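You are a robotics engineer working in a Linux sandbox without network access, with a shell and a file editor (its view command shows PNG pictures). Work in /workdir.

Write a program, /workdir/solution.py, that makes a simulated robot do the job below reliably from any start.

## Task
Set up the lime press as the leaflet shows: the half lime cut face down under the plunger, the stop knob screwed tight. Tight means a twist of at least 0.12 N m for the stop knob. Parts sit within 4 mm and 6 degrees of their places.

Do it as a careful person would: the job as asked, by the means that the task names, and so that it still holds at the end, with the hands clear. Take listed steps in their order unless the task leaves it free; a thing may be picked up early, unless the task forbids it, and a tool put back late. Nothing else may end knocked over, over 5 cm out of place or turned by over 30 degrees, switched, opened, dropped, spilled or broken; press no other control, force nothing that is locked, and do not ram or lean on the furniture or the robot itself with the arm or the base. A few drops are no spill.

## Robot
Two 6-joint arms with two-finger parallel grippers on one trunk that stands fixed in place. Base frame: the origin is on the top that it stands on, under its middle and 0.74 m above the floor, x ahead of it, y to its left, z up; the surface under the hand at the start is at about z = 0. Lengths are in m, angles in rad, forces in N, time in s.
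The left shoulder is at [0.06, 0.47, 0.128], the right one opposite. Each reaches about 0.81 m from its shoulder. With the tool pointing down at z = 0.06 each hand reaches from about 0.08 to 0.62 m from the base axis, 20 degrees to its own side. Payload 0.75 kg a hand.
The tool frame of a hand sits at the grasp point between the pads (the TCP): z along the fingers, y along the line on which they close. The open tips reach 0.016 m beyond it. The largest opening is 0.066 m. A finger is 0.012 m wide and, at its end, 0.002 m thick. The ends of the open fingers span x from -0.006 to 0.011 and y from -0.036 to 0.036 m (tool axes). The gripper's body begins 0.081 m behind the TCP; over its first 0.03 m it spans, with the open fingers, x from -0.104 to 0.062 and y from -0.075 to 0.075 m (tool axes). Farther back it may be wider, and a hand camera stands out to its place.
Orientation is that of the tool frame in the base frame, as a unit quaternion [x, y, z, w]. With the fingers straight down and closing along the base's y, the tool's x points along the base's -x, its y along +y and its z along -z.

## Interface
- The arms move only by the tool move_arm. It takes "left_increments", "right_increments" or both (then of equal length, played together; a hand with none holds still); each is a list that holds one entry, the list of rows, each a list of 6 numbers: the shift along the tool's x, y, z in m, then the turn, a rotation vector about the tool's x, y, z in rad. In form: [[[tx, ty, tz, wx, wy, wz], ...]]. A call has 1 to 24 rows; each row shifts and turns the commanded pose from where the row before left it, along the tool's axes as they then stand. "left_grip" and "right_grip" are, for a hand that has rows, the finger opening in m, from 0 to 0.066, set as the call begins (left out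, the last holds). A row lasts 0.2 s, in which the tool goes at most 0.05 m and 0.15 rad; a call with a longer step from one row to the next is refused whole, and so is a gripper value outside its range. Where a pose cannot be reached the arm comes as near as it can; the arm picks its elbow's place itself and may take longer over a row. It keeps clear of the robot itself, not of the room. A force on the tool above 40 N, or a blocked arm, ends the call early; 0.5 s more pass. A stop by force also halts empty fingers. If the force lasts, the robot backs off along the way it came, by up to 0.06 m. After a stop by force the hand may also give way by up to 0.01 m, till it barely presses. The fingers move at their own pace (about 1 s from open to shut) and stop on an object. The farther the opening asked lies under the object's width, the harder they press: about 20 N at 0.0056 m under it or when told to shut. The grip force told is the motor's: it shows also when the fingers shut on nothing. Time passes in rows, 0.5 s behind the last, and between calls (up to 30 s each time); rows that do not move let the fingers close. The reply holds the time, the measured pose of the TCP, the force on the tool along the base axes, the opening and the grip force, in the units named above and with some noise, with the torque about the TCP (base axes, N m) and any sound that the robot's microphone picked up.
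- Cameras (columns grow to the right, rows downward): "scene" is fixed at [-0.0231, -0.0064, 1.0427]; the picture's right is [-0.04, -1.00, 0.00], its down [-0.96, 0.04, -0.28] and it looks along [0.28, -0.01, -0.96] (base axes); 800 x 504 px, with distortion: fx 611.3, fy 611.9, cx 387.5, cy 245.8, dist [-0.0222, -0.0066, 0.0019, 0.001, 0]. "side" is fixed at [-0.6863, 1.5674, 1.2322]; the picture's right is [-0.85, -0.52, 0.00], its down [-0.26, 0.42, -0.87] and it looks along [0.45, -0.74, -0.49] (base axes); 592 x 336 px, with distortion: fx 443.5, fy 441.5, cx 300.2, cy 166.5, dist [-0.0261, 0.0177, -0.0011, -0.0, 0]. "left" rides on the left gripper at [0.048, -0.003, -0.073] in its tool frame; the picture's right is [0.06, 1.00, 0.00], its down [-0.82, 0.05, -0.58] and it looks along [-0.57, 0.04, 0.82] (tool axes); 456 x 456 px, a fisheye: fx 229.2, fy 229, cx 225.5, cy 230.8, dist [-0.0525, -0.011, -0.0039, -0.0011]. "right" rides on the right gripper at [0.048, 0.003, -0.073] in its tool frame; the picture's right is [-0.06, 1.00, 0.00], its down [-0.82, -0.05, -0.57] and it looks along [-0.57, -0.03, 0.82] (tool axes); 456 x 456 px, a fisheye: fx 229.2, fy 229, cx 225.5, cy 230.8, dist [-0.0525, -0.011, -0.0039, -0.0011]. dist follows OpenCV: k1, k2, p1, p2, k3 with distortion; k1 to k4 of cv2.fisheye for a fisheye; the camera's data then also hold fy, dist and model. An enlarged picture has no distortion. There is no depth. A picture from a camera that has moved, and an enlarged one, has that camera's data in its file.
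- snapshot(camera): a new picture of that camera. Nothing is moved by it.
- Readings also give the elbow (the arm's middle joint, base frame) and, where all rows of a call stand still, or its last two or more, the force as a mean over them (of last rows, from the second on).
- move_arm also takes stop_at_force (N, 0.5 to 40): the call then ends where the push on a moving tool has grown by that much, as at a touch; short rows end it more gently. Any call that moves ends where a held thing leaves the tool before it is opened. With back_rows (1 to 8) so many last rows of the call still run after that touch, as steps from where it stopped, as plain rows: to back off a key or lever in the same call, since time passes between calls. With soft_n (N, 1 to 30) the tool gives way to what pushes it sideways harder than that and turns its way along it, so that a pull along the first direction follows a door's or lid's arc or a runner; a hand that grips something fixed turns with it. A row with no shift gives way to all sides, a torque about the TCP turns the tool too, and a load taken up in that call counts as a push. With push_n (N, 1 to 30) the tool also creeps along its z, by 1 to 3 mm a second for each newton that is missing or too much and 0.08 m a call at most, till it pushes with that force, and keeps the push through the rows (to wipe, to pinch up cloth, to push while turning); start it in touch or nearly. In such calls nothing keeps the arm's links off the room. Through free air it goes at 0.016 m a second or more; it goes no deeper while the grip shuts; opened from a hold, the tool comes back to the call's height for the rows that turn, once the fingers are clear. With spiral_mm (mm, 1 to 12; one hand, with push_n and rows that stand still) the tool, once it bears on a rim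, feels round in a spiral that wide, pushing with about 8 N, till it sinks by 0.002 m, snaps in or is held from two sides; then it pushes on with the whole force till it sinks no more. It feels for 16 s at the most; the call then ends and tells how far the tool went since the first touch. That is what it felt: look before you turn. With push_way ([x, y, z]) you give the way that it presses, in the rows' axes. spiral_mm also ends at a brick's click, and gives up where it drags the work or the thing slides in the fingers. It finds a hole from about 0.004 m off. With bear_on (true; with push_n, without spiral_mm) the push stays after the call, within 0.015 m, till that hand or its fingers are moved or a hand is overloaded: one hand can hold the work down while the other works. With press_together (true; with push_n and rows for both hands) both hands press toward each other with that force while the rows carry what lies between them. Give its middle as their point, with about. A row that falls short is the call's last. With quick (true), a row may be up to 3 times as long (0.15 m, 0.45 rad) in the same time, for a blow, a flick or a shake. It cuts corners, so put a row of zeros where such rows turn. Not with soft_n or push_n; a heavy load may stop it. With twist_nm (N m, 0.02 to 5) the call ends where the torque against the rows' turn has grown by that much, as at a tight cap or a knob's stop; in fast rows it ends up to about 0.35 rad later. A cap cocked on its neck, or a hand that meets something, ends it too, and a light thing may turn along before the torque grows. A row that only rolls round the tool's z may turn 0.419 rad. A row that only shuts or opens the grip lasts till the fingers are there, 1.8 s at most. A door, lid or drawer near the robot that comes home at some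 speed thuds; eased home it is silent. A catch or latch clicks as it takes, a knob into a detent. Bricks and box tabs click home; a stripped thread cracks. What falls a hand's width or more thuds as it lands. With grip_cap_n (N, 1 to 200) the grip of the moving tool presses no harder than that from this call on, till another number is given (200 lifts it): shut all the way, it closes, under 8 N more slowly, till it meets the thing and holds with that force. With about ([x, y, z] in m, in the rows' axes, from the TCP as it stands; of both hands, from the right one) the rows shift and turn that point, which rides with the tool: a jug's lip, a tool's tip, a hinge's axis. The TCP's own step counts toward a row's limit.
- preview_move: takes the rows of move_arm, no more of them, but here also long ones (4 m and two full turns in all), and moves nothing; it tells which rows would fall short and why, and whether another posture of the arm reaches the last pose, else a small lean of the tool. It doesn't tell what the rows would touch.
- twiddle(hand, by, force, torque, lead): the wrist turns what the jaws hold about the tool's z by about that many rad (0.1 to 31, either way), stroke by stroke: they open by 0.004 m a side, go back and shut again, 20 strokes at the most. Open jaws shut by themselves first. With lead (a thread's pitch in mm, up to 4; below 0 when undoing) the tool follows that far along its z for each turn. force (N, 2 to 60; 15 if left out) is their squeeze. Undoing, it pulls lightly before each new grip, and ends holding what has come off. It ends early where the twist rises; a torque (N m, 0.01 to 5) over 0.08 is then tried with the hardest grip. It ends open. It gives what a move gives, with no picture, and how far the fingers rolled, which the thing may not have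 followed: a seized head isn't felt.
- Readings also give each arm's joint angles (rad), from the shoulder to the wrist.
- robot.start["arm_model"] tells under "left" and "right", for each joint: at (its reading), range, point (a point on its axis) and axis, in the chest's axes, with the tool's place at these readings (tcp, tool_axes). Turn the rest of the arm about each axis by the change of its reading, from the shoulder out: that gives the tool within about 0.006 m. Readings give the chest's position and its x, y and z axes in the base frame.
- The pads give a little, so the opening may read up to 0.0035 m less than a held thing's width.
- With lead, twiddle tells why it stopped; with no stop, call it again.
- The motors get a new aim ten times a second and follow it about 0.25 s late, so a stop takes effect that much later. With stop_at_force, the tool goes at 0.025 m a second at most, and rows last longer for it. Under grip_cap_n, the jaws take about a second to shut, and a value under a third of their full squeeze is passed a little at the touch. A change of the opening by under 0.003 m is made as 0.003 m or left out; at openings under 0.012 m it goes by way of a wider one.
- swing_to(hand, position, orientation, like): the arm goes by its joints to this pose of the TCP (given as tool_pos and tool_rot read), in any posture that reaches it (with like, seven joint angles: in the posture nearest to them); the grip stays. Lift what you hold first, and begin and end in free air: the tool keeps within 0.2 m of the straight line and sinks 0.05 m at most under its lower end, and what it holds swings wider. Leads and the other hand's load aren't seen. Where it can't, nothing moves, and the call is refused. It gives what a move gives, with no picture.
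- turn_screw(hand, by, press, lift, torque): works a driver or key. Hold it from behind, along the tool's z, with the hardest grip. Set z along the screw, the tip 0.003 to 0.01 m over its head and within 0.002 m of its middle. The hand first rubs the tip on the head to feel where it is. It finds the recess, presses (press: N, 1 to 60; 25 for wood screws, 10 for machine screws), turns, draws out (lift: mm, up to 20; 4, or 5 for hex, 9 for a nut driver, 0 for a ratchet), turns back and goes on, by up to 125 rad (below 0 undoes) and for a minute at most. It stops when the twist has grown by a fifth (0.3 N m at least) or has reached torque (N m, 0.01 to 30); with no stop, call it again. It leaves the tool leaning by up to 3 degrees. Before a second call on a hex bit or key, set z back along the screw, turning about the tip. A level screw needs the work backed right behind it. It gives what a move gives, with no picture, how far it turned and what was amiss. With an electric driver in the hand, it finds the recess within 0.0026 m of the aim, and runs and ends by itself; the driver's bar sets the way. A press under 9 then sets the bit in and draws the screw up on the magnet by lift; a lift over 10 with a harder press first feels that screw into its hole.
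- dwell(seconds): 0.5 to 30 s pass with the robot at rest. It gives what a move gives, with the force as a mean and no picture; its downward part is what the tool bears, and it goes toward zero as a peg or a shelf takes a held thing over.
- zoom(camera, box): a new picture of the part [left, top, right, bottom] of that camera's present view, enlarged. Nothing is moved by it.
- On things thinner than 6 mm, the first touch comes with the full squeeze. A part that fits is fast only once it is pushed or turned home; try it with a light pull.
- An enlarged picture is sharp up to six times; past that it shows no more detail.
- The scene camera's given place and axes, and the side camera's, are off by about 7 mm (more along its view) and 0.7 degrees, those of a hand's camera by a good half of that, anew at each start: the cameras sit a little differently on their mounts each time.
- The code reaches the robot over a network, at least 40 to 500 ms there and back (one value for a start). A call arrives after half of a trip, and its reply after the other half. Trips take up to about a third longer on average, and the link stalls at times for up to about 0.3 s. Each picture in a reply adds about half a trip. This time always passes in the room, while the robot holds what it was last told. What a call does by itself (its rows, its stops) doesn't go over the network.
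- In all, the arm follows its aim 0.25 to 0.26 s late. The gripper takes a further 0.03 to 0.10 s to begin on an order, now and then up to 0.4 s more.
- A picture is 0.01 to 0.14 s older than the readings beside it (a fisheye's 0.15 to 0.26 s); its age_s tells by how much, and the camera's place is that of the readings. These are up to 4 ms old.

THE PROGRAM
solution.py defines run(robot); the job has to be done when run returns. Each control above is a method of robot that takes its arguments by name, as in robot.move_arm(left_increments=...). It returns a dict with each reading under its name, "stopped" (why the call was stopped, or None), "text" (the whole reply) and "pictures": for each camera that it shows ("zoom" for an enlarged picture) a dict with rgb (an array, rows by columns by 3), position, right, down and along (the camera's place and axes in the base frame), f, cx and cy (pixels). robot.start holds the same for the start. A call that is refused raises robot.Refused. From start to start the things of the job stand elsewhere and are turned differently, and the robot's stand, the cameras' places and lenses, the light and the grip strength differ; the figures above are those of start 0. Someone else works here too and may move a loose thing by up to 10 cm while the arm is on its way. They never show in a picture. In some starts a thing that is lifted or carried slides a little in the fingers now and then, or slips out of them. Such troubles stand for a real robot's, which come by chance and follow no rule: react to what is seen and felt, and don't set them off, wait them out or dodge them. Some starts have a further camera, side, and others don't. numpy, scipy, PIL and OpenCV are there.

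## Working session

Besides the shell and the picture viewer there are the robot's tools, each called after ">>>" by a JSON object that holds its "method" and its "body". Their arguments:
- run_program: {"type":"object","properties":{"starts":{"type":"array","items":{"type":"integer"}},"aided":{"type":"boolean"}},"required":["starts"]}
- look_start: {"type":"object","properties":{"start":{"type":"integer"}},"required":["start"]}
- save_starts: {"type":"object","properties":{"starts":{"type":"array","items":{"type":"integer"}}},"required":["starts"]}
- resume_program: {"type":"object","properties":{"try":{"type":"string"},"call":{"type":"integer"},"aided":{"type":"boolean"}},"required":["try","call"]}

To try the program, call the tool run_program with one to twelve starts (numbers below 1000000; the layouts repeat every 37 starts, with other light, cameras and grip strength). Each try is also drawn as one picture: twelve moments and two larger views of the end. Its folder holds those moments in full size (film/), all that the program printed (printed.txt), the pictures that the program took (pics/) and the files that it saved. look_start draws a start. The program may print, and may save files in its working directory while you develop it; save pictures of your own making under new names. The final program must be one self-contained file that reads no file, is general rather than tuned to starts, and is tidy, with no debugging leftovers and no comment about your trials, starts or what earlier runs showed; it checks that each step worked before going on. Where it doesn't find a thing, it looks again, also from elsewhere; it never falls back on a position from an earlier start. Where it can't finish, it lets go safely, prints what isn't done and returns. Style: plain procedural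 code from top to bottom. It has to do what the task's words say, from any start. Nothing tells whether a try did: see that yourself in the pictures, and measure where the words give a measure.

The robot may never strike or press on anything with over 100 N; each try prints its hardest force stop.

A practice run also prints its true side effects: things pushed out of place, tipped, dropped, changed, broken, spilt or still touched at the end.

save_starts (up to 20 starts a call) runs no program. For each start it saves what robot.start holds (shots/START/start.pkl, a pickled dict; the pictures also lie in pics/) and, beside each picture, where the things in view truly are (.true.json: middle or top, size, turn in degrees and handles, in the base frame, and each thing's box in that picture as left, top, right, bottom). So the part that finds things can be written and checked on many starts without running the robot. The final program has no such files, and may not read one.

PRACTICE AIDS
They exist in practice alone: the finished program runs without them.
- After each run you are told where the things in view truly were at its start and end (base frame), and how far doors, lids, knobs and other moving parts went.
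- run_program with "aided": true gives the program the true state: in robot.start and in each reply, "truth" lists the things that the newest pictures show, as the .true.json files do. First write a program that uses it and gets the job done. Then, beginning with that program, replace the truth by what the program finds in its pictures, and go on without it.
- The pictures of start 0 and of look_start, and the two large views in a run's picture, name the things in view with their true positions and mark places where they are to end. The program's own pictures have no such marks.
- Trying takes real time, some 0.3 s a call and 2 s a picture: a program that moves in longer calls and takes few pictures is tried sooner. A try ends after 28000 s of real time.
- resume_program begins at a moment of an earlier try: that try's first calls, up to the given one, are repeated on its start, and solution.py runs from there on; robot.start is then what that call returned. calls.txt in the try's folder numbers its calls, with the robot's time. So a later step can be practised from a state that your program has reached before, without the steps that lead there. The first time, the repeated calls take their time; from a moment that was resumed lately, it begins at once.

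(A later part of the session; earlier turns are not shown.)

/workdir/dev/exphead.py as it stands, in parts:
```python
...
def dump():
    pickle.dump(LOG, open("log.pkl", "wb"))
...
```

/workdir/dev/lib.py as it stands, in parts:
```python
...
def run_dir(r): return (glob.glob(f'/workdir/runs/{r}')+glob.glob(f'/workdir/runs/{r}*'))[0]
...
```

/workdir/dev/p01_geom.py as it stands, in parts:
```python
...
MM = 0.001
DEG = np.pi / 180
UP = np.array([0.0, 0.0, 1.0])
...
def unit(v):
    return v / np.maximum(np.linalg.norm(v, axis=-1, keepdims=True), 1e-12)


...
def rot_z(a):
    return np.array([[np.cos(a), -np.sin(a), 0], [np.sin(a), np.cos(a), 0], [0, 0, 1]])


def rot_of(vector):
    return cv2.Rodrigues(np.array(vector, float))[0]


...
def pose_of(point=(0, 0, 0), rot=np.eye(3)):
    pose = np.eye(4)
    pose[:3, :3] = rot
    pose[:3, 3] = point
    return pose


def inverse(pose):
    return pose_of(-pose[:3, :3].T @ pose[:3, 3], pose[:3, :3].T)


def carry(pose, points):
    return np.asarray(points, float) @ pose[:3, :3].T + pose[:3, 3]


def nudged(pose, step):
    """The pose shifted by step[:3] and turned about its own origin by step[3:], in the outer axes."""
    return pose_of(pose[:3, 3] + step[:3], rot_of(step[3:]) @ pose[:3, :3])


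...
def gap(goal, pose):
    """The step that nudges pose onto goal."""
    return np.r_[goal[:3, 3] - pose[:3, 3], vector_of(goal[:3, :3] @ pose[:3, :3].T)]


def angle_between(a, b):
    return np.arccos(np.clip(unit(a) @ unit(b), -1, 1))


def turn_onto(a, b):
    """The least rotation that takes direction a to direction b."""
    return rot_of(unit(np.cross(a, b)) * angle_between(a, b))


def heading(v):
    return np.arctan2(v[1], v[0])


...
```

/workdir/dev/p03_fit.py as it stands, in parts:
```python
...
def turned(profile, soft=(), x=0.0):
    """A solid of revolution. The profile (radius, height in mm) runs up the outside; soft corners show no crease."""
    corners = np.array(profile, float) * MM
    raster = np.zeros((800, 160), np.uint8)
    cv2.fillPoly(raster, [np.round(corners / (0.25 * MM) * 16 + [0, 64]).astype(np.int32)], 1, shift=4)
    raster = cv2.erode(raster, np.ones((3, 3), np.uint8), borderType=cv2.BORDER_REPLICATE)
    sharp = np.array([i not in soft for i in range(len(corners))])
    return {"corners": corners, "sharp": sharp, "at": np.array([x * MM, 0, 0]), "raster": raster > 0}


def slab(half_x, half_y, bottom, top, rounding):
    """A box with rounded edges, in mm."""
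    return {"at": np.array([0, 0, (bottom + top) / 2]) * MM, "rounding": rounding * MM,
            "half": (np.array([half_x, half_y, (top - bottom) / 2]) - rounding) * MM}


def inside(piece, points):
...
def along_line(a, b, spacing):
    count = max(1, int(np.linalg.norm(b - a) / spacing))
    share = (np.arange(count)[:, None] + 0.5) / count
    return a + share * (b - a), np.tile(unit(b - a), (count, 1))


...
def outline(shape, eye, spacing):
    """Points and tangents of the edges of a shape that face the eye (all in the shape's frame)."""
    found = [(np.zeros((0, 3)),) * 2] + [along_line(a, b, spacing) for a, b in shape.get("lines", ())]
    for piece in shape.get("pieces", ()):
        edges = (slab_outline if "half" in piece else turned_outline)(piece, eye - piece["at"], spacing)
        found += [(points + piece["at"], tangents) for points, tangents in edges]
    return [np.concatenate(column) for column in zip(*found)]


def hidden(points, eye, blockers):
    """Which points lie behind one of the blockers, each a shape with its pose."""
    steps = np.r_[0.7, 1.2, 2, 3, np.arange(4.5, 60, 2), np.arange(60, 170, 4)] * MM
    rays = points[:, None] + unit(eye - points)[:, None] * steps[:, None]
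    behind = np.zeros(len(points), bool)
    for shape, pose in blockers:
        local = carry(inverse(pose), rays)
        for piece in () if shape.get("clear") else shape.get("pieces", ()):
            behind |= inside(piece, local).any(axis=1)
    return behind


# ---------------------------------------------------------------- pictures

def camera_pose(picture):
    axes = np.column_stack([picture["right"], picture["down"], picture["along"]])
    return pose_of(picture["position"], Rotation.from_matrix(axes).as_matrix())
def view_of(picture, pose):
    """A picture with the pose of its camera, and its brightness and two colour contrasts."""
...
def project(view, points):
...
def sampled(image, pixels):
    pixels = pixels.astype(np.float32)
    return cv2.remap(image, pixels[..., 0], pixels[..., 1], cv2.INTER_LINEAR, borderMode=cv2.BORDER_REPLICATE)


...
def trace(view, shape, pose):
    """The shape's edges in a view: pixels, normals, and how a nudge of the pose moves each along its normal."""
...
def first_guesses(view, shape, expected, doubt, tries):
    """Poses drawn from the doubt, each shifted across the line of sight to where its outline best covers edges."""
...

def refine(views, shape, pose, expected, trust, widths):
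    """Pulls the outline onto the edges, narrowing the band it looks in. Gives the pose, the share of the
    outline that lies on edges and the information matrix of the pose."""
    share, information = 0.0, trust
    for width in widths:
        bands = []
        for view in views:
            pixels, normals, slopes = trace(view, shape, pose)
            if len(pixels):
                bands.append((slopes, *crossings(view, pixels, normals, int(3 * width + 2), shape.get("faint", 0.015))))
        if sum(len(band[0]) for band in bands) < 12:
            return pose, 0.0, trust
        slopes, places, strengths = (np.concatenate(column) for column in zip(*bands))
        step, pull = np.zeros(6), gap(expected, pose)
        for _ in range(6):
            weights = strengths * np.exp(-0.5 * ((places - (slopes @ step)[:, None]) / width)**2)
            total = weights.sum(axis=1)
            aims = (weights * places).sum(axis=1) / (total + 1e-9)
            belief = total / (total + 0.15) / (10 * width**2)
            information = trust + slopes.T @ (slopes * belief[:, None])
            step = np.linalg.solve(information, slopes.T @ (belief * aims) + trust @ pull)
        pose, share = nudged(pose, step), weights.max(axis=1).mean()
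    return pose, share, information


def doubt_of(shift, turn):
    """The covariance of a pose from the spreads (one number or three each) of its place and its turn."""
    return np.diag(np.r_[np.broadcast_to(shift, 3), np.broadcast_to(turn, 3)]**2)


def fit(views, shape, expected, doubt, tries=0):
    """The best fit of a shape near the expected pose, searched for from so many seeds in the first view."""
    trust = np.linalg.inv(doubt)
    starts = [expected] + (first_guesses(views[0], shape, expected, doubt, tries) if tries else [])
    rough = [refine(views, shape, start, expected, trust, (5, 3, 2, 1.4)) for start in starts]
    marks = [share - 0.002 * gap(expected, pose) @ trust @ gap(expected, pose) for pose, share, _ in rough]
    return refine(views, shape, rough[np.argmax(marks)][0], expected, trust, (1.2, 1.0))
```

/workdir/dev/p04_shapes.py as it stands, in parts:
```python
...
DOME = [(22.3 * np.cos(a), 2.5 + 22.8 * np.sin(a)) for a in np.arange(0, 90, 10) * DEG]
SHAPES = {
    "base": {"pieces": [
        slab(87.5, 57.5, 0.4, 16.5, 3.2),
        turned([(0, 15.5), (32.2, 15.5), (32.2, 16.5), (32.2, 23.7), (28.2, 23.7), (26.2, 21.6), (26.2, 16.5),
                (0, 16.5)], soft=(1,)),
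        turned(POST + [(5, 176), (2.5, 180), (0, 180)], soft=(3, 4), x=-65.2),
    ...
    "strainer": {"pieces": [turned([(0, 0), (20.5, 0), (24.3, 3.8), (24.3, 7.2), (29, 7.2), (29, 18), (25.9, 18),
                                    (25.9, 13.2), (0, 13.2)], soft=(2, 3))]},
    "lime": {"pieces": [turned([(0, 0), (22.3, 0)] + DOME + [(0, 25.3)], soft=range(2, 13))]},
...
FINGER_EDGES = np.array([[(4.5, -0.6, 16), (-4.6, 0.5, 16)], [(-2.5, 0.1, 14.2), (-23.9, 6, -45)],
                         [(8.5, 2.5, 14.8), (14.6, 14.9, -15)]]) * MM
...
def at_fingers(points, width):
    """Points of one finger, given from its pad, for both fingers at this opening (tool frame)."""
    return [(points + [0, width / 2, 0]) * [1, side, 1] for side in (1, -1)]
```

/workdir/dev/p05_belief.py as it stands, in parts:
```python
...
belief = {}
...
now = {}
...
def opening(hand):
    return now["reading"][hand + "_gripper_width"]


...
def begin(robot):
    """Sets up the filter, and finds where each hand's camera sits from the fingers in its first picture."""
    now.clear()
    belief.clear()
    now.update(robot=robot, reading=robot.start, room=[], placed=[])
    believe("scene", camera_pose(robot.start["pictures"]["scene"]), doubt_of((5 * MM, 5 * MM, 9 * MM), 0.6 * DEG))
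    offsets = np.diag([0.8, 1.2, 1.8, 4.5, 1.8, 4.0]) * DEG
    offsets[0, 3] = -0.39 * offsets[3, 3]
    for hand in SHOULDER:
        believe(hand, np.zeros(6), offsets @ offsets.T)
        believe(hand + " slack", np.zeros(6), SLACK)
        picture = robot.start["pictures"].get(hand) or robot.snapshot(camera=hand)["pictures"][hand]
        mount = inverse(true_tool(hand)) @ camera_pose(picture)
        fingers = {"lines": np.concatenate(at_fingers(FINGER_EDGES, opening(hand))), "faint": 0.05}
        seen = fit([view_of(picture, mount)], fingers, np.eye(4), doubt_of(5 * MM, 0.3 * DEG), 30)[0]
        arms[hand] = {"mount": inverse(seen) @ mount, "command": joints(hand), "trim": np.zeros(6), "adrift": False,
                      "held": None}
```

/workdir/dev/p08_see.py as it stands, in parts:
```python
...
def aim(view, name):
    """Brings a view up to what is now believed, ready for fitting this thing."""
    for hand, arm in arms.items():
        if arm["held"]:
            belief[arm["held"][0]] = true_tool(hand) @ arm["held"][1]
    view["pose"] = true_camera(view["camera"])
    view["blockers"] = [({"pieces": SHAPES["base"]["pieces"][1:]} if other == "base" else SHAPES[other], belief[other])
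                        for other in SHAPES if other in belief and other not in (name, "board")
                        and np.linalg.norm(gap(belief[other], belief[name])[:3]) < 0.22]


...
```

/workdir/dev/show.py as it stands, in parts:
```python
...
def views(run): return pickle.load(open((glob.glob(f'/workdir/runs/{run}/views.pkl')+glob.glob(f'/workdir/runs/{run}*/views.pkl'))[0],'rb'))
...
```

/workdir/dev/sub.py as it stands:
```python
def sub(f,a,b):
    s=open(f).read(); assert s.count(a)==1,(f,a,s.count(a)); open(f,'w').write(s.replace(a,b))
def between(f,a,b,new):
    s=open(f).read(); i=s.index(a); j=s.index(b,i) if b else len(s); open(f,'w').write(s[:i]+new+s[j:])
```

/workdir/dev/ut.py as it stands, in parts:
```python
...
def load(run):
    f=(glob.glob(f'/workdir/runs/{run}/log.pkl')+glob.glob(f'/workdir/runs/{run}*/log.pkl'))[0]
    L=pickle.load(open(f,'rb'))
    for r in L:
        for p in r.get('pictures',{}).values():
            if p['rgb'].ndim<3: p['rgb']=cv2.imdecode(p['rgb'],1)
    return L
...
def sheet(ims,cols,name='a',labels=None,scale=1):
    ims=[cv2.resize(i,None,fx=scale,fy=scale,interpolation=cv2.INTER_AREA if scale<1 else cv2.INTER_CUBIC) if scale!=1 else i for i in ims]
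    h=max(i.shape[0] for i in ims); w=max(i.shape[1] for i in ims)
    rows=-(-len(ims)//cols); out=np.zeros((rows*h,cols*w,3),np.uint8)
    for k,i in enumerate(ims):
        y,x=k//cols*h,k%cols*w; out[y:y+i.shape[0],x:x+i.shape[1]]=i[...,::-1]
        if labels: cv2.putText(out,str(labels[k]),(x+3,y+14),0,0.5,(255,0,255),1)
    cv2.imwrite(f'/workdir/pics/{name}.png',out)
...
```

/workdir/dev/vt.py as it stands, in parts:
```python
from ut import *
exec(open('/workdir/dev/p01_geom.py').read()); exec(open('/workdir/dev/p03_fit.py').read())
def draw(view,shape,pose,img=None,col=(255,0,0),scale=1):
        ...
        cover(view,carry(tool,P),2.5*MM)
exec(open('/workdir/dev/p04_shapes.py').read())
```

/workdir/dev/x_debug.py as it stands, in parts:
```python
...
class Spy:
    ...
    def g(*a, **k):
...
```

View /workdir/pics/a.png

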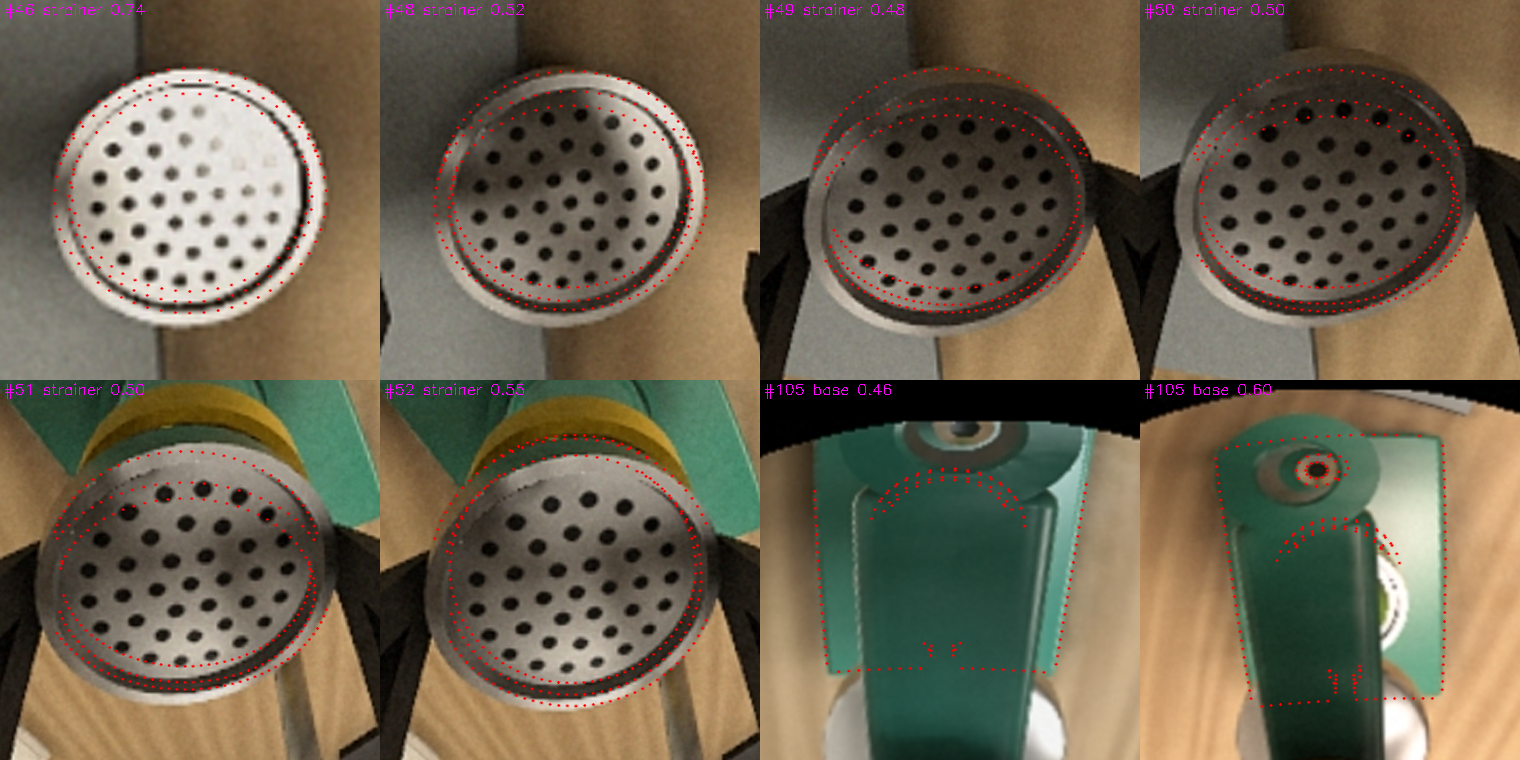

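```bash
cd /workdir/dev && python3 - <<'E'
from sub import *
sub('p03_fit.py','''    return {"corners": corners, "sharp": sharp, "at": np.array([x * MM, 0, 0]), "raster": raster > 0}
''','''    low, high = corners[:, 1].min(), corners[:, 1].max()
    return {"corners": corners, "sharp": sharp, "at": np.array([x * MM, 0, 0]), "raster": raster > 0,
            "middle": np.array([x * MM, 0, (low + high) / 2]), "size": np.hypot(corners[:, 0].max(), (high - low) / 2)}
''')
sub('p03_fit.py','''    return {"at": np.array([0, 0, (bottom + top) / 2]) * MM, "rounding": rounding * MM,
            "half": (np.array([half_x, half_y, (top - bottom) / 2]) - rounding) * MM}
''','''    middle, half = np.array([0, 0, (bottom + top) / 2]) * MM, np.array([half_x, half_y, (top - bottom) / 2]) * MM
    return {"at": middle, "rounding": rounding * MM, "half": half - rounding * MM,
            "middle": middle, "size": np.linalg.norm(half)}
''')
between('p03_fit.py','def hidden','# ---------------------------------------------------------------- pictures','''def hidden(points, eye, blockers):
    """Which points lie behind one of the blockers, each a shape with its pose."""
    steps = np.r_[0.7, 1.2, 2, 3, np.arange(4.5, 60, 2), np.arange(60, 220, 4)] * MM
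    behind = np.zeros(len(points), bool)
    for shape, pose in blockers:
        local = carry(inverse(pose), points)
        ways = unit(carry(inverse(pose), eye) - local)
        for piece in () if shape.get("clear") else shape.get("pieces", ()):
            along = np.sum((piece["middle"] - local) * ways, axis=1, keepdims=True)
            near = ~behind & (np.linalg.norm(local + along * ways - piece["middle"], axis=1) < piece["size"])
            lengths = np.maximum(along[near] - piece["size"], 0) + steps[steps < 2 * piece["size"]]
            behind[near] = inside(piece, local[near, None] + ways[near, None] * lengths[..., None]).any(axis=1)
    return behind


''')
sub('p08_see.py','''                        and np.linalg.norm(gap(belief[other], belief[name])[:3]) < 0.22]''','''                        and np.linalg.norm(gap(belief[other], belief[name])[:3]) < 0.28]''')
E
cat >> lib.py <<'E'
def rebuild(v):
    """A saved view, ready for fitting again."""
    belief.clear(); belief.update({k:b.copy() for k,b in v['belief'].items()}); now['reading']=v['reading']
    w=view_of(dict(v,rgb=cv2.imdecode(v['png'],1)),v['pose']); w['open']=cv2.imdecode(v['mask'],0); name=v['name']
    w['blockers']=[({"pieces": SHAPES["base"]["pieces"][1:]} if o=="base" else SHAPES[o], belief[o]) for o in SHAPES if o in belief and o not in (name,"board") and name in belief and np.linalg.norm(gap(belief[o],belief[name])[:3])<0.28]
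    return w
def all_views(r): return pickle.load(open(run_dir(r)+'/views.pkl','rb'))
def tile(w,shape,pose,size=380):
    px=trace(w,shape,pose)[0]; im=w['rgb']
    if len(px): c=(px.min(0)+px.max(0))/2; h=max(np.ptp(px,axis=0).max()*0.7,40)
    else: c=np.array(im.shape[1::-1])/2; h=max(im.shape)/2
    s=size/(2*h); M=np.array([[s,0,size/2-s*c[0]],[0,s,size/2-s*c[1]]]); out=cv2.warpAffine(im,M,(size,size),flags=cv2.INTER_CUBIC)
    for p in px: cv2.circle(out,tuple(np.round((M@[*p,1])*8).astype(int)),6,(255,0,0),-1,cv2.LINE_AA,3)
    return out
E
cat > t4.py <<'E'
from lib import *
import time
V=all_views('029_start30'); print(V[46]['truth']['strainer'])
ims=[];lab=[]
for k in [i for i,v in enumerate(V) if v['name']=='strainer'][:7]:
    v=V[k]; w=rebuild(v)
    print(k,v['camera'],'was %.2f'%v['share'],v['found'][:3,2].round(2).tolist(),end=' | ')
    for tries in (30,90):
        t=time.time(); p,s,_=fit([w],SHAPES['strainer'],v['expected'],v['doubt']+doubt_of(2*MM,(12*DEG,12*DEG,0)),tries)
        print('%.2f'%s,p[:3,2].round(2).tolist(),'%.0f/%.0f'%(angle_between(p[:3,2],UP)/DEG,v['truth']['strainer']['tilt']),'%.1fs'%(time.time()-t),end=' | ')
    print(); ims.append(tile(w,SHAPES['strainer'],p)); lab.append('%d %.2f'%(k,s))
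v=all_views('029_start1')[105]; w=rebuild(v); p,s,_=fit([w],SHAPES['base'],v['expected'],v['doubt'],12); print(s); ims.append(tile(w,SHAPES['base'],p)); lab.append(s)
sheet(ims,4,'a',lab)
E
python3 t4.py
```

```text
{'name': 'pip strainer', 'centre': [0.137, -0.184, 0.016], 'size': [0.058, 0.058, 0.018], 'yaw': 1.0, 'tilt': 21, 'foot_top_z': [-0.003, 0.035]}
6 scene was 0.64 [-0.14, 0.23, 0.96] | 0.73 [-0.36, -0.0, 0.93] 21/21 0.3s | 0.73 [-0.36, -0.0, 0.93] 21/21 0.7s | 
46 right was 0.74 [-0.14, 0.23, 0.96] | 0.75 [-0.12, 0.24, 0.96] 15/21 0.2s | 0.75 [-0.13, 0.24, 0.96] 16/21 0.4s | 
48 right was 0.52 [-0.15, 0.23, 0.96] | 0.55 [-0.21, 0.21, 0.95] 17/21 0.2s | 0.65 [-0.25, 0.09, 0.96] 15/21 0.4s | 
49 right was 0.48 [-0.14, 0.19, 0.97] | 0.53 [-0.02, 0.2, 0.98] 12/19 0.2s | 0.49 [-0.24, 0.27, 0.93] 21/19 0.4s | 
50 right was 0.50 [-0.15, 0.17, 0.97] | 0.70 [-0.34, 0.07, 0.94] 20/19 0.2s | 0.69 [-0.29, 0.1, 0.95] 18/19 0.5s | 
51 right was 0.50 [0.02, 0.01, 1.0] | 0.63 [-0.23, 0.04, 0.97] 14/14 0.3s | 0.63 [-0.23, 0.04, 0.97] 14/14 0.6s | 
52 right was 0.55 [-0.08, -0.34, 0.94] | 0.63 [-0.15, 0.04, 0.99] 9/14 0.3s | 0.63 [-0.15, 0.04, 0.99] 9/14 0.7s | 
0.9800792364422005
```

View /workdir/pics/a.png

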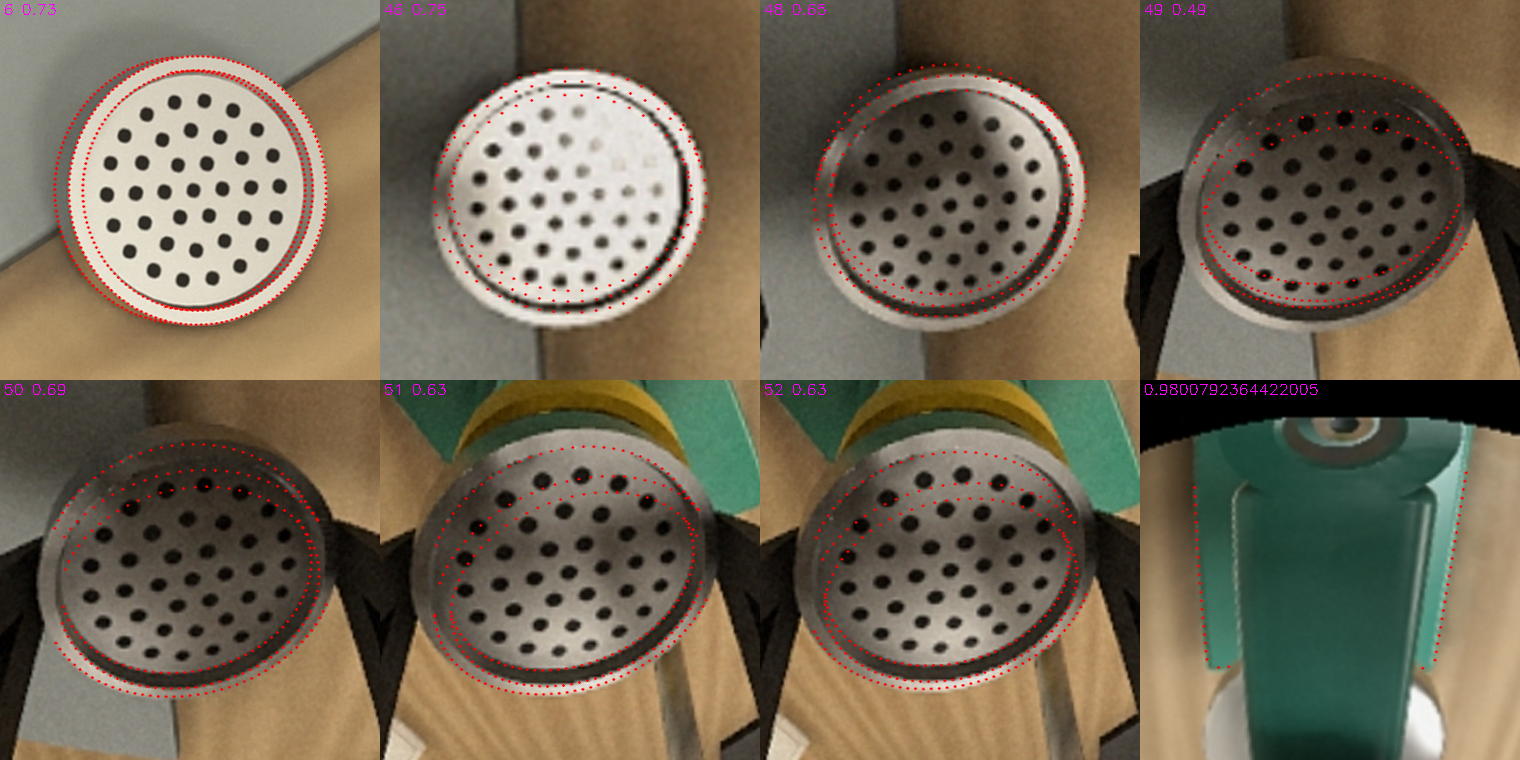

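```bash
cd /workdir/dev && cat > t4.py <<'E'
from lib import *
from scipy.optimize import least_squares
ims=[];lab=[]
for r in ['029_start1','029_start2','029_start5','029_start6','029_start7','029_start11']:
    V=all_views(r)
    ks=[i for i,v in enumerate(V) if v['name']=='strainer' and v['share']>0.7 and len(v['px'])>200]
    for k in ks[:1]+ks[-1:]:
        v=V[k]; w=rebuild(v); g=np.stack(np.meshgrid(np.arange(-150,150),np.arange(-150,150)),-1)*0.2*MM
        flat=sampled(w['rgb'],project(w,carry(v['found'],np.dstack([g,np.full(g.shape[:2],13.2*MM)]))))
        G=np.log(flat.astype(np.float32).mean(2)+5); D=cv2.GaussianBlur(G,(0,0),12)-cv2.GaussianBlur(G,(0,0),4)
        pk=np.argwhere((D==cv2.dilate(D,np.ones((15,15))))&(D>0.15)); P=g[tuple(pk.T)]/MM; P=P[np.linalg.norm(P,axis=1)<22.5]
        if len(P)>5:
            c=P[np.argmin(np.linalg.norm(P,axis=1))]; R=np.linalg.norm(P-c,axis=1); A=np.arctan2(*(P-c).T[::-1])
            o=[(R>3)&(R<10),(R>10)&(R<16.5),R>16.5]
            print(r,k,v['camera'],len(P),c.round(1),[(int(m.sum()),round(R[m].mean(),2),round(np.angle(np.exp(1j*n*A[m]).sum())/n/DEG,1)) for m,n in zip(o,(6,12,18))])
        ims.append(flat); lab.append(k)
sheet(ims,6,'a',lab,0.8)
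E
python3 t4.py | sed 's/np.float64//g'
```

```text
029_start1 6 scene 37 [ 0.4 -0.2] [(6, (6.56), (-6.2)), (12, (13.05), (-6.1)), (18, (19.58), (-6.1))]
029_start2 6 scene 37 [ 0.6 -0.6] [(6, (6.53), (11.3)), (12, (13.06), (11.3)), (18, (19.58), (-8.7))]
029_start2 156 right 6 [  4.  -18.8] [(2, (6.97), (13.5)), (2, (13.93), (-1.3)), (1, (20.02), (-0.3))]
029_start5 60 right 37 [-0.4 -0.4] [(6, (6.61), (14.3)), (12, (13.12), (14.1)), (18, (19.75), (-5.9))]
029_start6 6 scene 37 [ 0.2 -0.4] [(6, (6.57), (-11.6)), (12, (13.06), (-11.3)), (18, (19.58), (8.3))]
029_start6 100 right 14 [-10.8  -2.8] [(4, (7.17), (-11.4)), (5, (13.06), (-12.6)), (4, (22.69), (8.4))]
029_start7 60 right 37 [-1.  1.] [(6, (6.67), (-0.2)), (12, (13.25), (0.1)), (18, (19.9), (0.1))]
029_start11 6 scene 37 [ 0.2 -0.4] [(6, (6.56), (23.4)), (12, (13.05), (-6.9)), (18, (19.58), (3.1))]
029_start11 91 right 37 [-0.8  0. ] [(6, (6.59), (-1.4)), (12, (13.18), (-1.1)), (18, (19.76), (-1.1))]
```

View /workdir/pics/a.png

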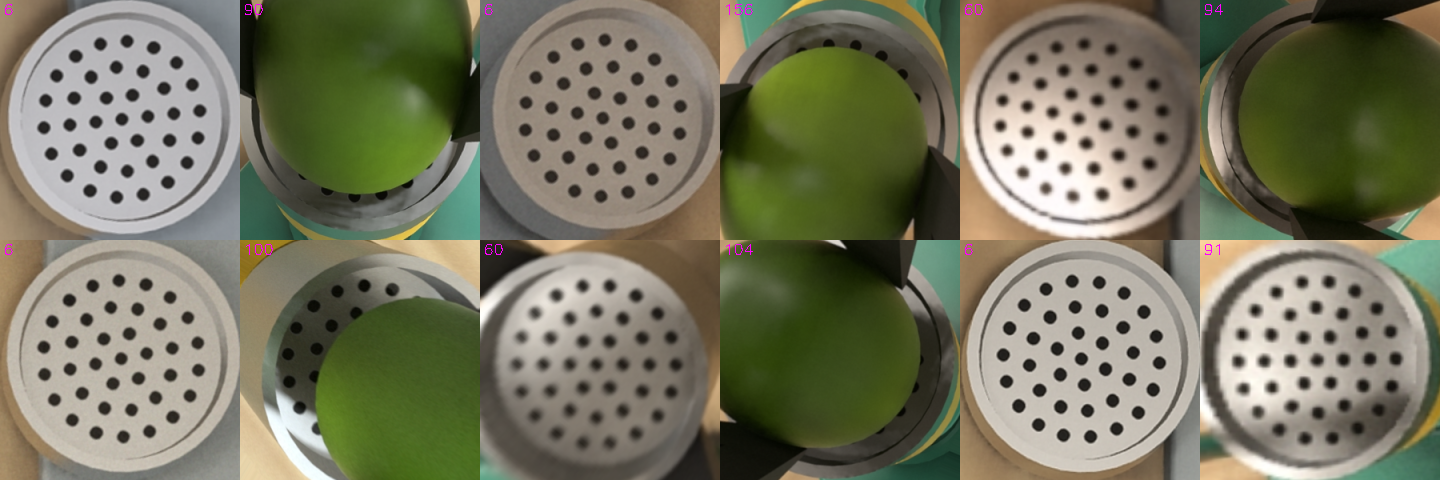

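```bash
cd /workdir/dev && python3 - <<'E'
from sub import *
sub('p03_fit.py','''    found = [(np.zeros((0, 3)),) * 2] + [along_line(a, b, spacing) for a, b in shape.get("lines", ())]
''','''    found = [(np.zeros((0, 3)),) * 2] + shape.get("marks", [])
''')
sub('p05_belief.py','''        fingers = {"lines": np.concatenate(at_fingers(FINGER_EDGES, opening(hand))), "faint": 0.05}
''','''        edges = np.concatenate(at_fingers(FINGER_EDGES, opening(hand)))
        fingers = {"marks": [along_line(a, b, 1.5 * MM) for a, b in edges], "faint": 0.05}
''')
sub('p04_shapes.py','''SHAPES = {
''','''HOLES = [rot_z(a)[:, 0] * 6.53 * ring + 13.2 * UP for ring in range(4) for a in np.arange(0, 360, 60 / max(ring, 0.1)) * DEG]
HOLE_EDGES = np.array([((hole + 1.55 * way) * MM, np.cross(UP, way)) for hole in HOLES
                       for way in (rot_z(a * np.pi / 2)[:, 0] for a in range(4))]).transpose(1, 0, 2)
SHAPES = {
''')
sub('p04_shapes.py','''(25.9, 13.2), (0, 13.2)], soft=(2, 3))]},''','''(25.9, 13.2), (0, 13.2)], soft=(2, 3))], "marks": [HOLE_EDGES]},''')
E
cat > t4.py <<'E'
from lib import *
S=SHAPES['strainer']; print(len(HOLES)); W=[]
for r in ['029_start1','029_start2','029_start5','029_start6','029_start7','029_start11','029_start8']:
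    V=all_views(r)
    ks=[i for i,v in enumerate(V) if v['name']=='strainer' and v['share']>0.68 and len(v['px'])>150 and (v['held']['right'] or ['strainer'])[0]=='strainer' and 'strainer' in v['truth']]
    for k in ks[:7]:
        v=V[k]; w=rebuild(v); d=doubt_of(2*MM,3*DEG)
        p,s,_=max((fit([w],S,v['found']@pose_of(rot=rot_z(a*DEG)),d) for a in range(0,60,6)),key=lambda x:x[1])
        W.append((w,p,v))
pickle.dump([(p,v) for w,p,v in W],open('/tmp/sv.pkl','wb'))
for z in (12.6,13.2,13.8,14.4,15):
    HOLE_EDGES[0][:,2]=z*MM
    R=[fit([w],S,p,doubt_of(2*MM,3*DEG)) for w,p,v in W]
    e=np.array([angle_between(r[0][:3,2],UP)/DEG-v['truth']['strainer']['tilt'] for r,(w,p,v) in zip(R,W)])
    print(z,len(W),'%.3f'%np.mean([r[1] for r in R]),'min %.2f'%min(r[1] for r in R),'tilt err rms %.2f'%np.sqrt(np.mean(e**2)))
E
python3 t4.py
```

```text
37
12.6 45 0.742 min 0.61 tilt err rms 3.36
13.2 45 0.745 min 0.62 tilt err rms 3.36
13.8 45 0.807 min 0.64 tilt err rms 3.35
14.4 45 0.843 min 0.64 tilt err rms 3.35
15 45 0.812 min 0.63 tilt err rms 3.35
```

```bash
cd /workdir/dev && sed -i 's/ring + 13.2 \* UP/ring + 14.4 * UP/' p04_shapes.py && cat > t4.py <<'E'
from lib import *
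import time
S=SHAPES['strainer']; W=[(rebuild(v),p,v) for p,v in pickle.load(open('/tmp/sv.pkl','rb'))]
W=[(w,fit([w],S,p,doubt_of(2*MM,3*DEG))[0],v) for w,p,v in W]
V=all_views('029_start30')
for k in (6,46,48,49,51):
    v=V[k]; w=rebuild(v); t=v['truth']['strainer']; rot=turn_onto(UP,unit(np.array([-0.36,0,0.93]) if k<51 else np.array([-0.23,0.04,0.97])))
    c=carry(v['found'],0.014*UP)
    p,s,_=max((fit([w],S,pose_of(c-rot@(0.014*UP),rot@rot_z(a*DEG)),doubt_of(3*MM,5*DEG),20) for a in range(0,60,6)),key=lambda x:x[1]); print(k,round(s,2),p[:3,2].round(2).tolist(),t['tilt'])
    W.append((w,p,v))
print([round(angle_between(p[:3,2],UP)/DEG-v['truth']['strainer']['tilt'],1) for w,p,v in W])
rng=np.random.default_rng(1)
for label,D,tries,sel in (('wide',doubt_of((6*MM,6*MM,5*MM),(12*DEG,12*DEG,18*DEG)),30,None),('wide',doubt_of((6*MM,6*MM,5*MM),(12*DEG,12*DEG,18*DEG)),120,None),('mid',doubt_of(4*MM,6*DEG),30,None)):
    bad=[];n=0;t=time.time()
    for i,(w,p,v) in enumerate(W):
        for rep in range(2):
            e=nudged(p,rng.multivariate_normal(np.zeros(6),D)); q,s,_=fit([w],S,e,D,tries); n+=1
            err=angle_between(q[:3,2],p[:3,2])/DEG; y=(heading((inverse(p)@q)[:3,0])/DEG+30)%60-30
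            if err>2.5 or abs(y)>3: bad.append((i,v['camera'][0],round(s,2),round(err),round(y)))
    print(label,tries,len(bad),n,'%.2fs'%((time.time()-t)/n),bad[:14])
E
python3 t4.py | sed 's/np.float64//g; s/np.float32//g'
```

```text
6 0.78 [-0.36, -0.02, 0.93] 21
46 0.85 [-0.35, -0.01, 0.94] 21
48 0.87 [-0.35, -0.01, 0.94] 21
49 0.89 [-0.34, 0.0, 0.94] 19
51 0.6 [-0.17, -0.06, 0.98] 14
[(0.4), (0.4), (0.2), (0.2), (-0.7), (-0.7), (0.2), (0.3), (0.4), (0.2), (0.3), (0.6), (0.6), (-0.3), (9.0), (2.4), (-1.4), (-0.8), (-0.7), (1.9), (0.5), (0.3), (0.6), (-0.3), (-0.2), (0.2), (0.6), (20.1), (0.2), (0.4), (-0.5), (0.2), (0.3), (-0.7), (-0.3), (0.3), (0.2), (0.5), (0.8), (0.1), (-0.5), (-0.0), (-0.0), (0.5), (0.2), (0.3), (-0.7), (-0.3), (0.8), (-3.4)]
wide 30 48 100 0.31s [(4, 'r', (0.54), 6, -3), (4, 'r', (0.77), 0, 20), (5, 'r', (0.51), 8, -2), (5, 'r', (0.49), 14, 0), (6, 'r', (0.47), 14, 2), (8, 'r', (0.73), 1, -20), (10, 'r', (0.43), 26, 4), (10, 'r', (0.48), 10, 20), (11, 'r', (0.71), 0, -20), (11, 'r', (0.54), 6, 0), (12, 'r', (0.71), 0, 20), (13, 'r', (0.46), 11, -1), (14, 'r', (0.91), 5, 0), (14, 'r', (0.85), 12, -29)]
wide 120 33 100 0.96s [(1, 'r', (0.69), 13, -1), (2, 'r', (0.58), 11, 11), (3, 'r', (0.57), 4, 0), (4, 'r', (0.49), 14, 0), (8, 'r', (0.56), 22, -10), (8, 'r', (0.55), 15, 7), (9, 'r', (0.47), 12, 6), (14, 'r', (0.7), 16, -21), (14, 'r', (0.73), 14, -1), (15, 'r', (0.85), 9, 1), (15, 'r', (0.85), 8, 1), (16, 'r', (0.56), 9, 0), (16, 'r', (0.75), 1, -30), (21, 'r', (0.53), 23, 26)]
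mid 30 24 100 0.30s [(6, 'r', (0.76), 0, 20), (6, 'r', (0.68), 0, 10), (7, 's', (0.48), 8, -1), (14, 'r', (0.75), 4, 11), (15, 'r', (0.85), 6, 0), (15, 'r', (0.58), 5, -5), (16, 'r', (0.59), 13, 1), (21, 'r', (0.75), 1, -19), (22, 'r', (0.73), 0, -20), (25, 'r', (0.51), 11, 14), (25, 'r', (0.72), 0, 20), (26, 'r', (0.63), 7, 2), (27, 'r', (0.64), 6, 0), (28, 'r', (0.68), 0, 10)]
```

```bash
cd /workdir/dev && python3 - <<'E'
from sub import *
between('p04_shapes.py','HOLES = ','SHAPES = {','''HOLES = np.array([rot_z(a)[:, 0] * 6.53 * ring + 14.4 * UP
                  for ring in range(4) for a in np.arange(0, 360, 60 / max(ring, 0.1)) * DEG]) * MM
''')
sub('p04_shapes.py','"marks": [HOLE_EDGES]}','"holes": HOLES}')
between('p03_fit.py','def refine','def refine','''def match_holes(view, holes, expected):
    """Finds a flat pattern of holes, which begins with the middle one and the six round it, among the dark spots
    near its expected place. Gives the poses that could look like this."""
    plane = np.dstack([*np.mgrid[-150:150, -150:150] * 0.3 * MM, np.full((300, 300), holes[0, 2])])
    light = np.log(sampled(view["tones"], project(view, carry(expected, plane)))[..., 0])
    dark = cv2.GaussianBlur(light, (0, 0), 8) - cv2.GaussianBlur(light, (0, 0), 3)
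    dots, best = plane[(dark == cv2.dilate(dark, np.ones((13, 13)))) & (dark > 0.02)], (0.6 * len(holes),)
    for middle in dots if len(dots) > 20 else ():
        six = dots[np.argsort(np.linalg.norm(dots - middle, axis=1))[1:7]]
        hits, found = np.arange(7), np.array([middle] + sorted(six, key=lambda dot: heading(dot - middle)))
        for _ in range(3):
            apart = np.linalg.norm((holes @ np.linalg.lstsq(holes[hits], found, rcond=None)[0])[:, None] - dots, axis=2)
            hits = np.flatnonzero(apart.min(axis=1) < 2 * MM)
            found = dots[apart[hits].argmin(axis=1)]
        score = np.exp(-(apart.min(axis=1) / (1.5 * MM))**2).sum() - len(hits) + len(np.unique(found, axis=0))
        if score > best[0]:
            best = score, hits, carry(inverse(view["pose"]) @ expected, found)
    if len(best) == 1:
        return []
    _, turns, shifts, _ = cv2.solvePnPGeneric(holes[best[1]] - holes[0], best[2][:, :2] / best[2][:, 2:], np.eye(3), None,
                                              flags=cv2.SOLVEPNP_IPPE)
    return [view["pose"] @ pose_of(shift.ravel(), rot_of(turn)) @ pose_of(-holes[0]) for turn, shift in zip(turns, shifts)]


''')
between('p03_fit.py','    starts = [expected] + (first','    rough = ','''    patterns = match_holes(views[0], shape["holes"], expected) if "holes" in shape else []
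    starts = [expected] + (first_guesses(views[0], shape, expected, doubt, tries) if tries and not patterns else [])
    if patterns:
        spin = pose_of(rot=rot_z(heading((inverse(expected) @ patterns[0])[:3, 0])))
        edges = [(hole + 1.55 * MM * way, np.cross(UP, way)) for hole in carry(spin, shape["holes"])
                 for way in (rot_z(a * np.pi / 2)[:, 0] for a in range(4))]
        shape = dict(shape, marks=[np.array(edges).transpose(1, 0, 2)])
        starts += [pose @ inverse(spin) for pose in patterns]
''')
E
cat > t4.py <<'E'
from lib import *
import time
S=SHAPES['strainer']; rng=np.random.default_rng(1); D=doubt_of((6*MM,6*MM,5*MM),(12*DEG,12*DEG,6*DEG))
for r in ['029_start30','029_start1','029_start2','029_start5','029_start6','029_start7','029_start11','029_start8']:
    V=all_views(r); out=[]; t0=time.time(); n=0
    for k,v in enumerate(V):
        if v['name']!='strainer' or 'strainer' not in v['truth'] or (v['held']['right'] or ['strainer'])[0]!='strainer' or len(out)>13: continue
        w=rebuild(v); e=nudged(v['found'],rng.multivariate_normal(np.zeros(6),D)*0.7)
        m=match_holes(w,HOLES,e); p,s,_=fit([w],S,e,D,30); n+=1
        out.append('%d%s%s %.2f %.0f/%.0f'%(k,v['camera'][0],'' if m else '-',s,angle_between(p[:3,2],UP)/DEG,v['truth']['strainer']['tilt']))
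    print(r[4:],'%.2fs'%((time.time()-t0)/n),' | '.join(out))
E
python3 t4.py
```

```text
start30 0.21s 6s 0.79 21/21 | 46r 0.85 19/21 | 48r 0.58 18/21 | 49r 0.89 20/19 | 50r- 0.71 18/19 | 51r- 0.55 3/14 | 52r 0.90 14/14 | 56r 0.64 3/13 | 57r 0.85 13/13 | 61r 0.65 5/16 | 62r 0.83 16/16
start1 0.16s 6s 0.82 1/0 | 50r 0.88 2/0 | 52r 0.85 0/0 | 53r 0.88 0/0 | 54r 0.91 1/2 | 58r 0.90 0/1 | 62r 0.91 0/0 | 67r 0.87 1/0
start2 0.16s 6s 0.84 1/0 | 49r 0.69 10/0 | 51r 0.85 1/0 | 52r 0.88 0/0 | 53r 0.85 0/0 | 57r 0.84 0/0 | 61r 0.85 1/0 | 65r 0.85 1/1 | 69r 0.84 0/0 | 73r 0.84 1/1 | 79s 0.84 0/0 | 81r 0.78 6/0 | 83r 0.85 0/0 | 84r- 0.85 0/0
start5 0.19s 6s 0.78 4/4 | 7s- 0.26 34/4 | 8s- 0.18 15/4 | 10r- 0.39 20/4 | 11r- 0.60 32/4 | 12r- 0.29 22/4 | 13r- 0.44 6/4 | 14r- 0.24 39/4 | 15r- 0.30 23/4 | 16r- 0.40 39/4 | 56s 0.47 16/4 | 58r 0.92 17/4 | 60r 0.86 1/4 | 61r 0.85 3/4
start6 0.16s 6s 0.78 1/0 | 53r 0.86 5/0 | 55r 0.87 0/0 | 56r 0.87 1/0 | 57r 0.86 1/1 | 61r 0.86 1/1 | 65r 0.85 0/0 | 70r 0.90 1/0
start7 0.20s 6s 0.61 23/0 | 56r- 0.83 4/0 | 58r- 0.86 1/0 | 59r- 0.49 16/0 | 60r 0.88 0/0 | 61r 0.85 0/0 | 65r 0.83 0/1 | 69r 0.84 0/0 | 74r 0.89 0/0
start11 0.17s 6s 0.81 3/4 | 66r- 0.65 5/4 | 68r 0.85 4/4 | 69r 0.90 4/4 | 72s 0.80 1/0 | 74r 0.71 17/0 | 76r 0.84 1/0 | 77r 0.90 0/0 | 78r 0.92 1/0 | 82r 0.93 0/0 | 86r 0.91 0/0 | 91r 0.93 0/0
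start8 0.22s 6s 0.83 26/26 | 46r 0.62 36/26 | 48r 0.88 26/26 | 49r- 0.61 30/25 | 50r- 0.62 30/25 | 51r- 0.71 4/4 | 52r- 0.70 4/4 | 56r 0.75 0/0 | 61r 0.89 0/0
```

```bash
cd /workdir/dev && cat > t4.py <<'E'
from lib import *
import inspect
src=open('p03_fit.py').read(); src=src[src.index('def match_holes'):src.index('def refine')]
exec(src.replace("    if len(best) == 1:","    G.update(best=best,dots=dots,light=light,dark=dark)\n    if len(best) == 1:")); G={}
S=SHAPES['strainer']; rng=np.random.default_rng(1); D=doubt_of((6*MM,6*MM,5*MM),(12*DEG,12*DEG,6*DEG)); ims=[];lab=[]
for r,ks in (('029_start30',(48,51,56)),('029_start2',(49,81)),('029_start7',(6,56,58)),('029_start8',(46,49,51)),('029_start11',(66,))):
    V=all_views(r)
    for k in ks:
        v=V[k]; w=rebuild(v); e=v['found']; m=match_holes(w,HOLES,e)
        print(r,k,len(G['dots']),'%.1f'%G['best'][0],[round(angle_between(p[:3,2],UP)/DEG) for p in m],v['truth']['strainer']['tilt'])
        im=cv2.cvtColor(np.clip((G['light']-G['light'].min())/np.ptp(G['light'])*255,0,255).astype(np.uint8),cv2.COLOR_GRAY2RGB)
        for d in G['dots']: cv2.circle(im,(int(d[1]/0.0003+150),int(d[0]/0.0003+150)),2,(255,0,0),-1)
        ims.append(im); lab.append(k)
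sheet(ims,6,'a',lab,0.85)
E
python3 t4.py | sed 's/np.float64//g'
```

```text
029_start30 48 81 32.4 [20, 43] 21
029_start30 51 113 30.8 [13, 78] 14
029_start30 56 114 34.1 [13, 38] 13
029_start2 49 64 36.7 [1, 45] 0
029_start2 81 64 36.7 [0, 43] 0
029_start7 6 64 36.7 [1, 41] 0
029_start7 56 70 22.2 [] 0
029_start7 58 58 27.0 [1, 65] 0
029_start8 46 66 36.7 [26, 46] 26
029_start8 49 82 26.9 [26, 118] 25
029_start8 51 77 26.4 [5, 147] 4
029_start11 66 59 22.2 [] 4
```

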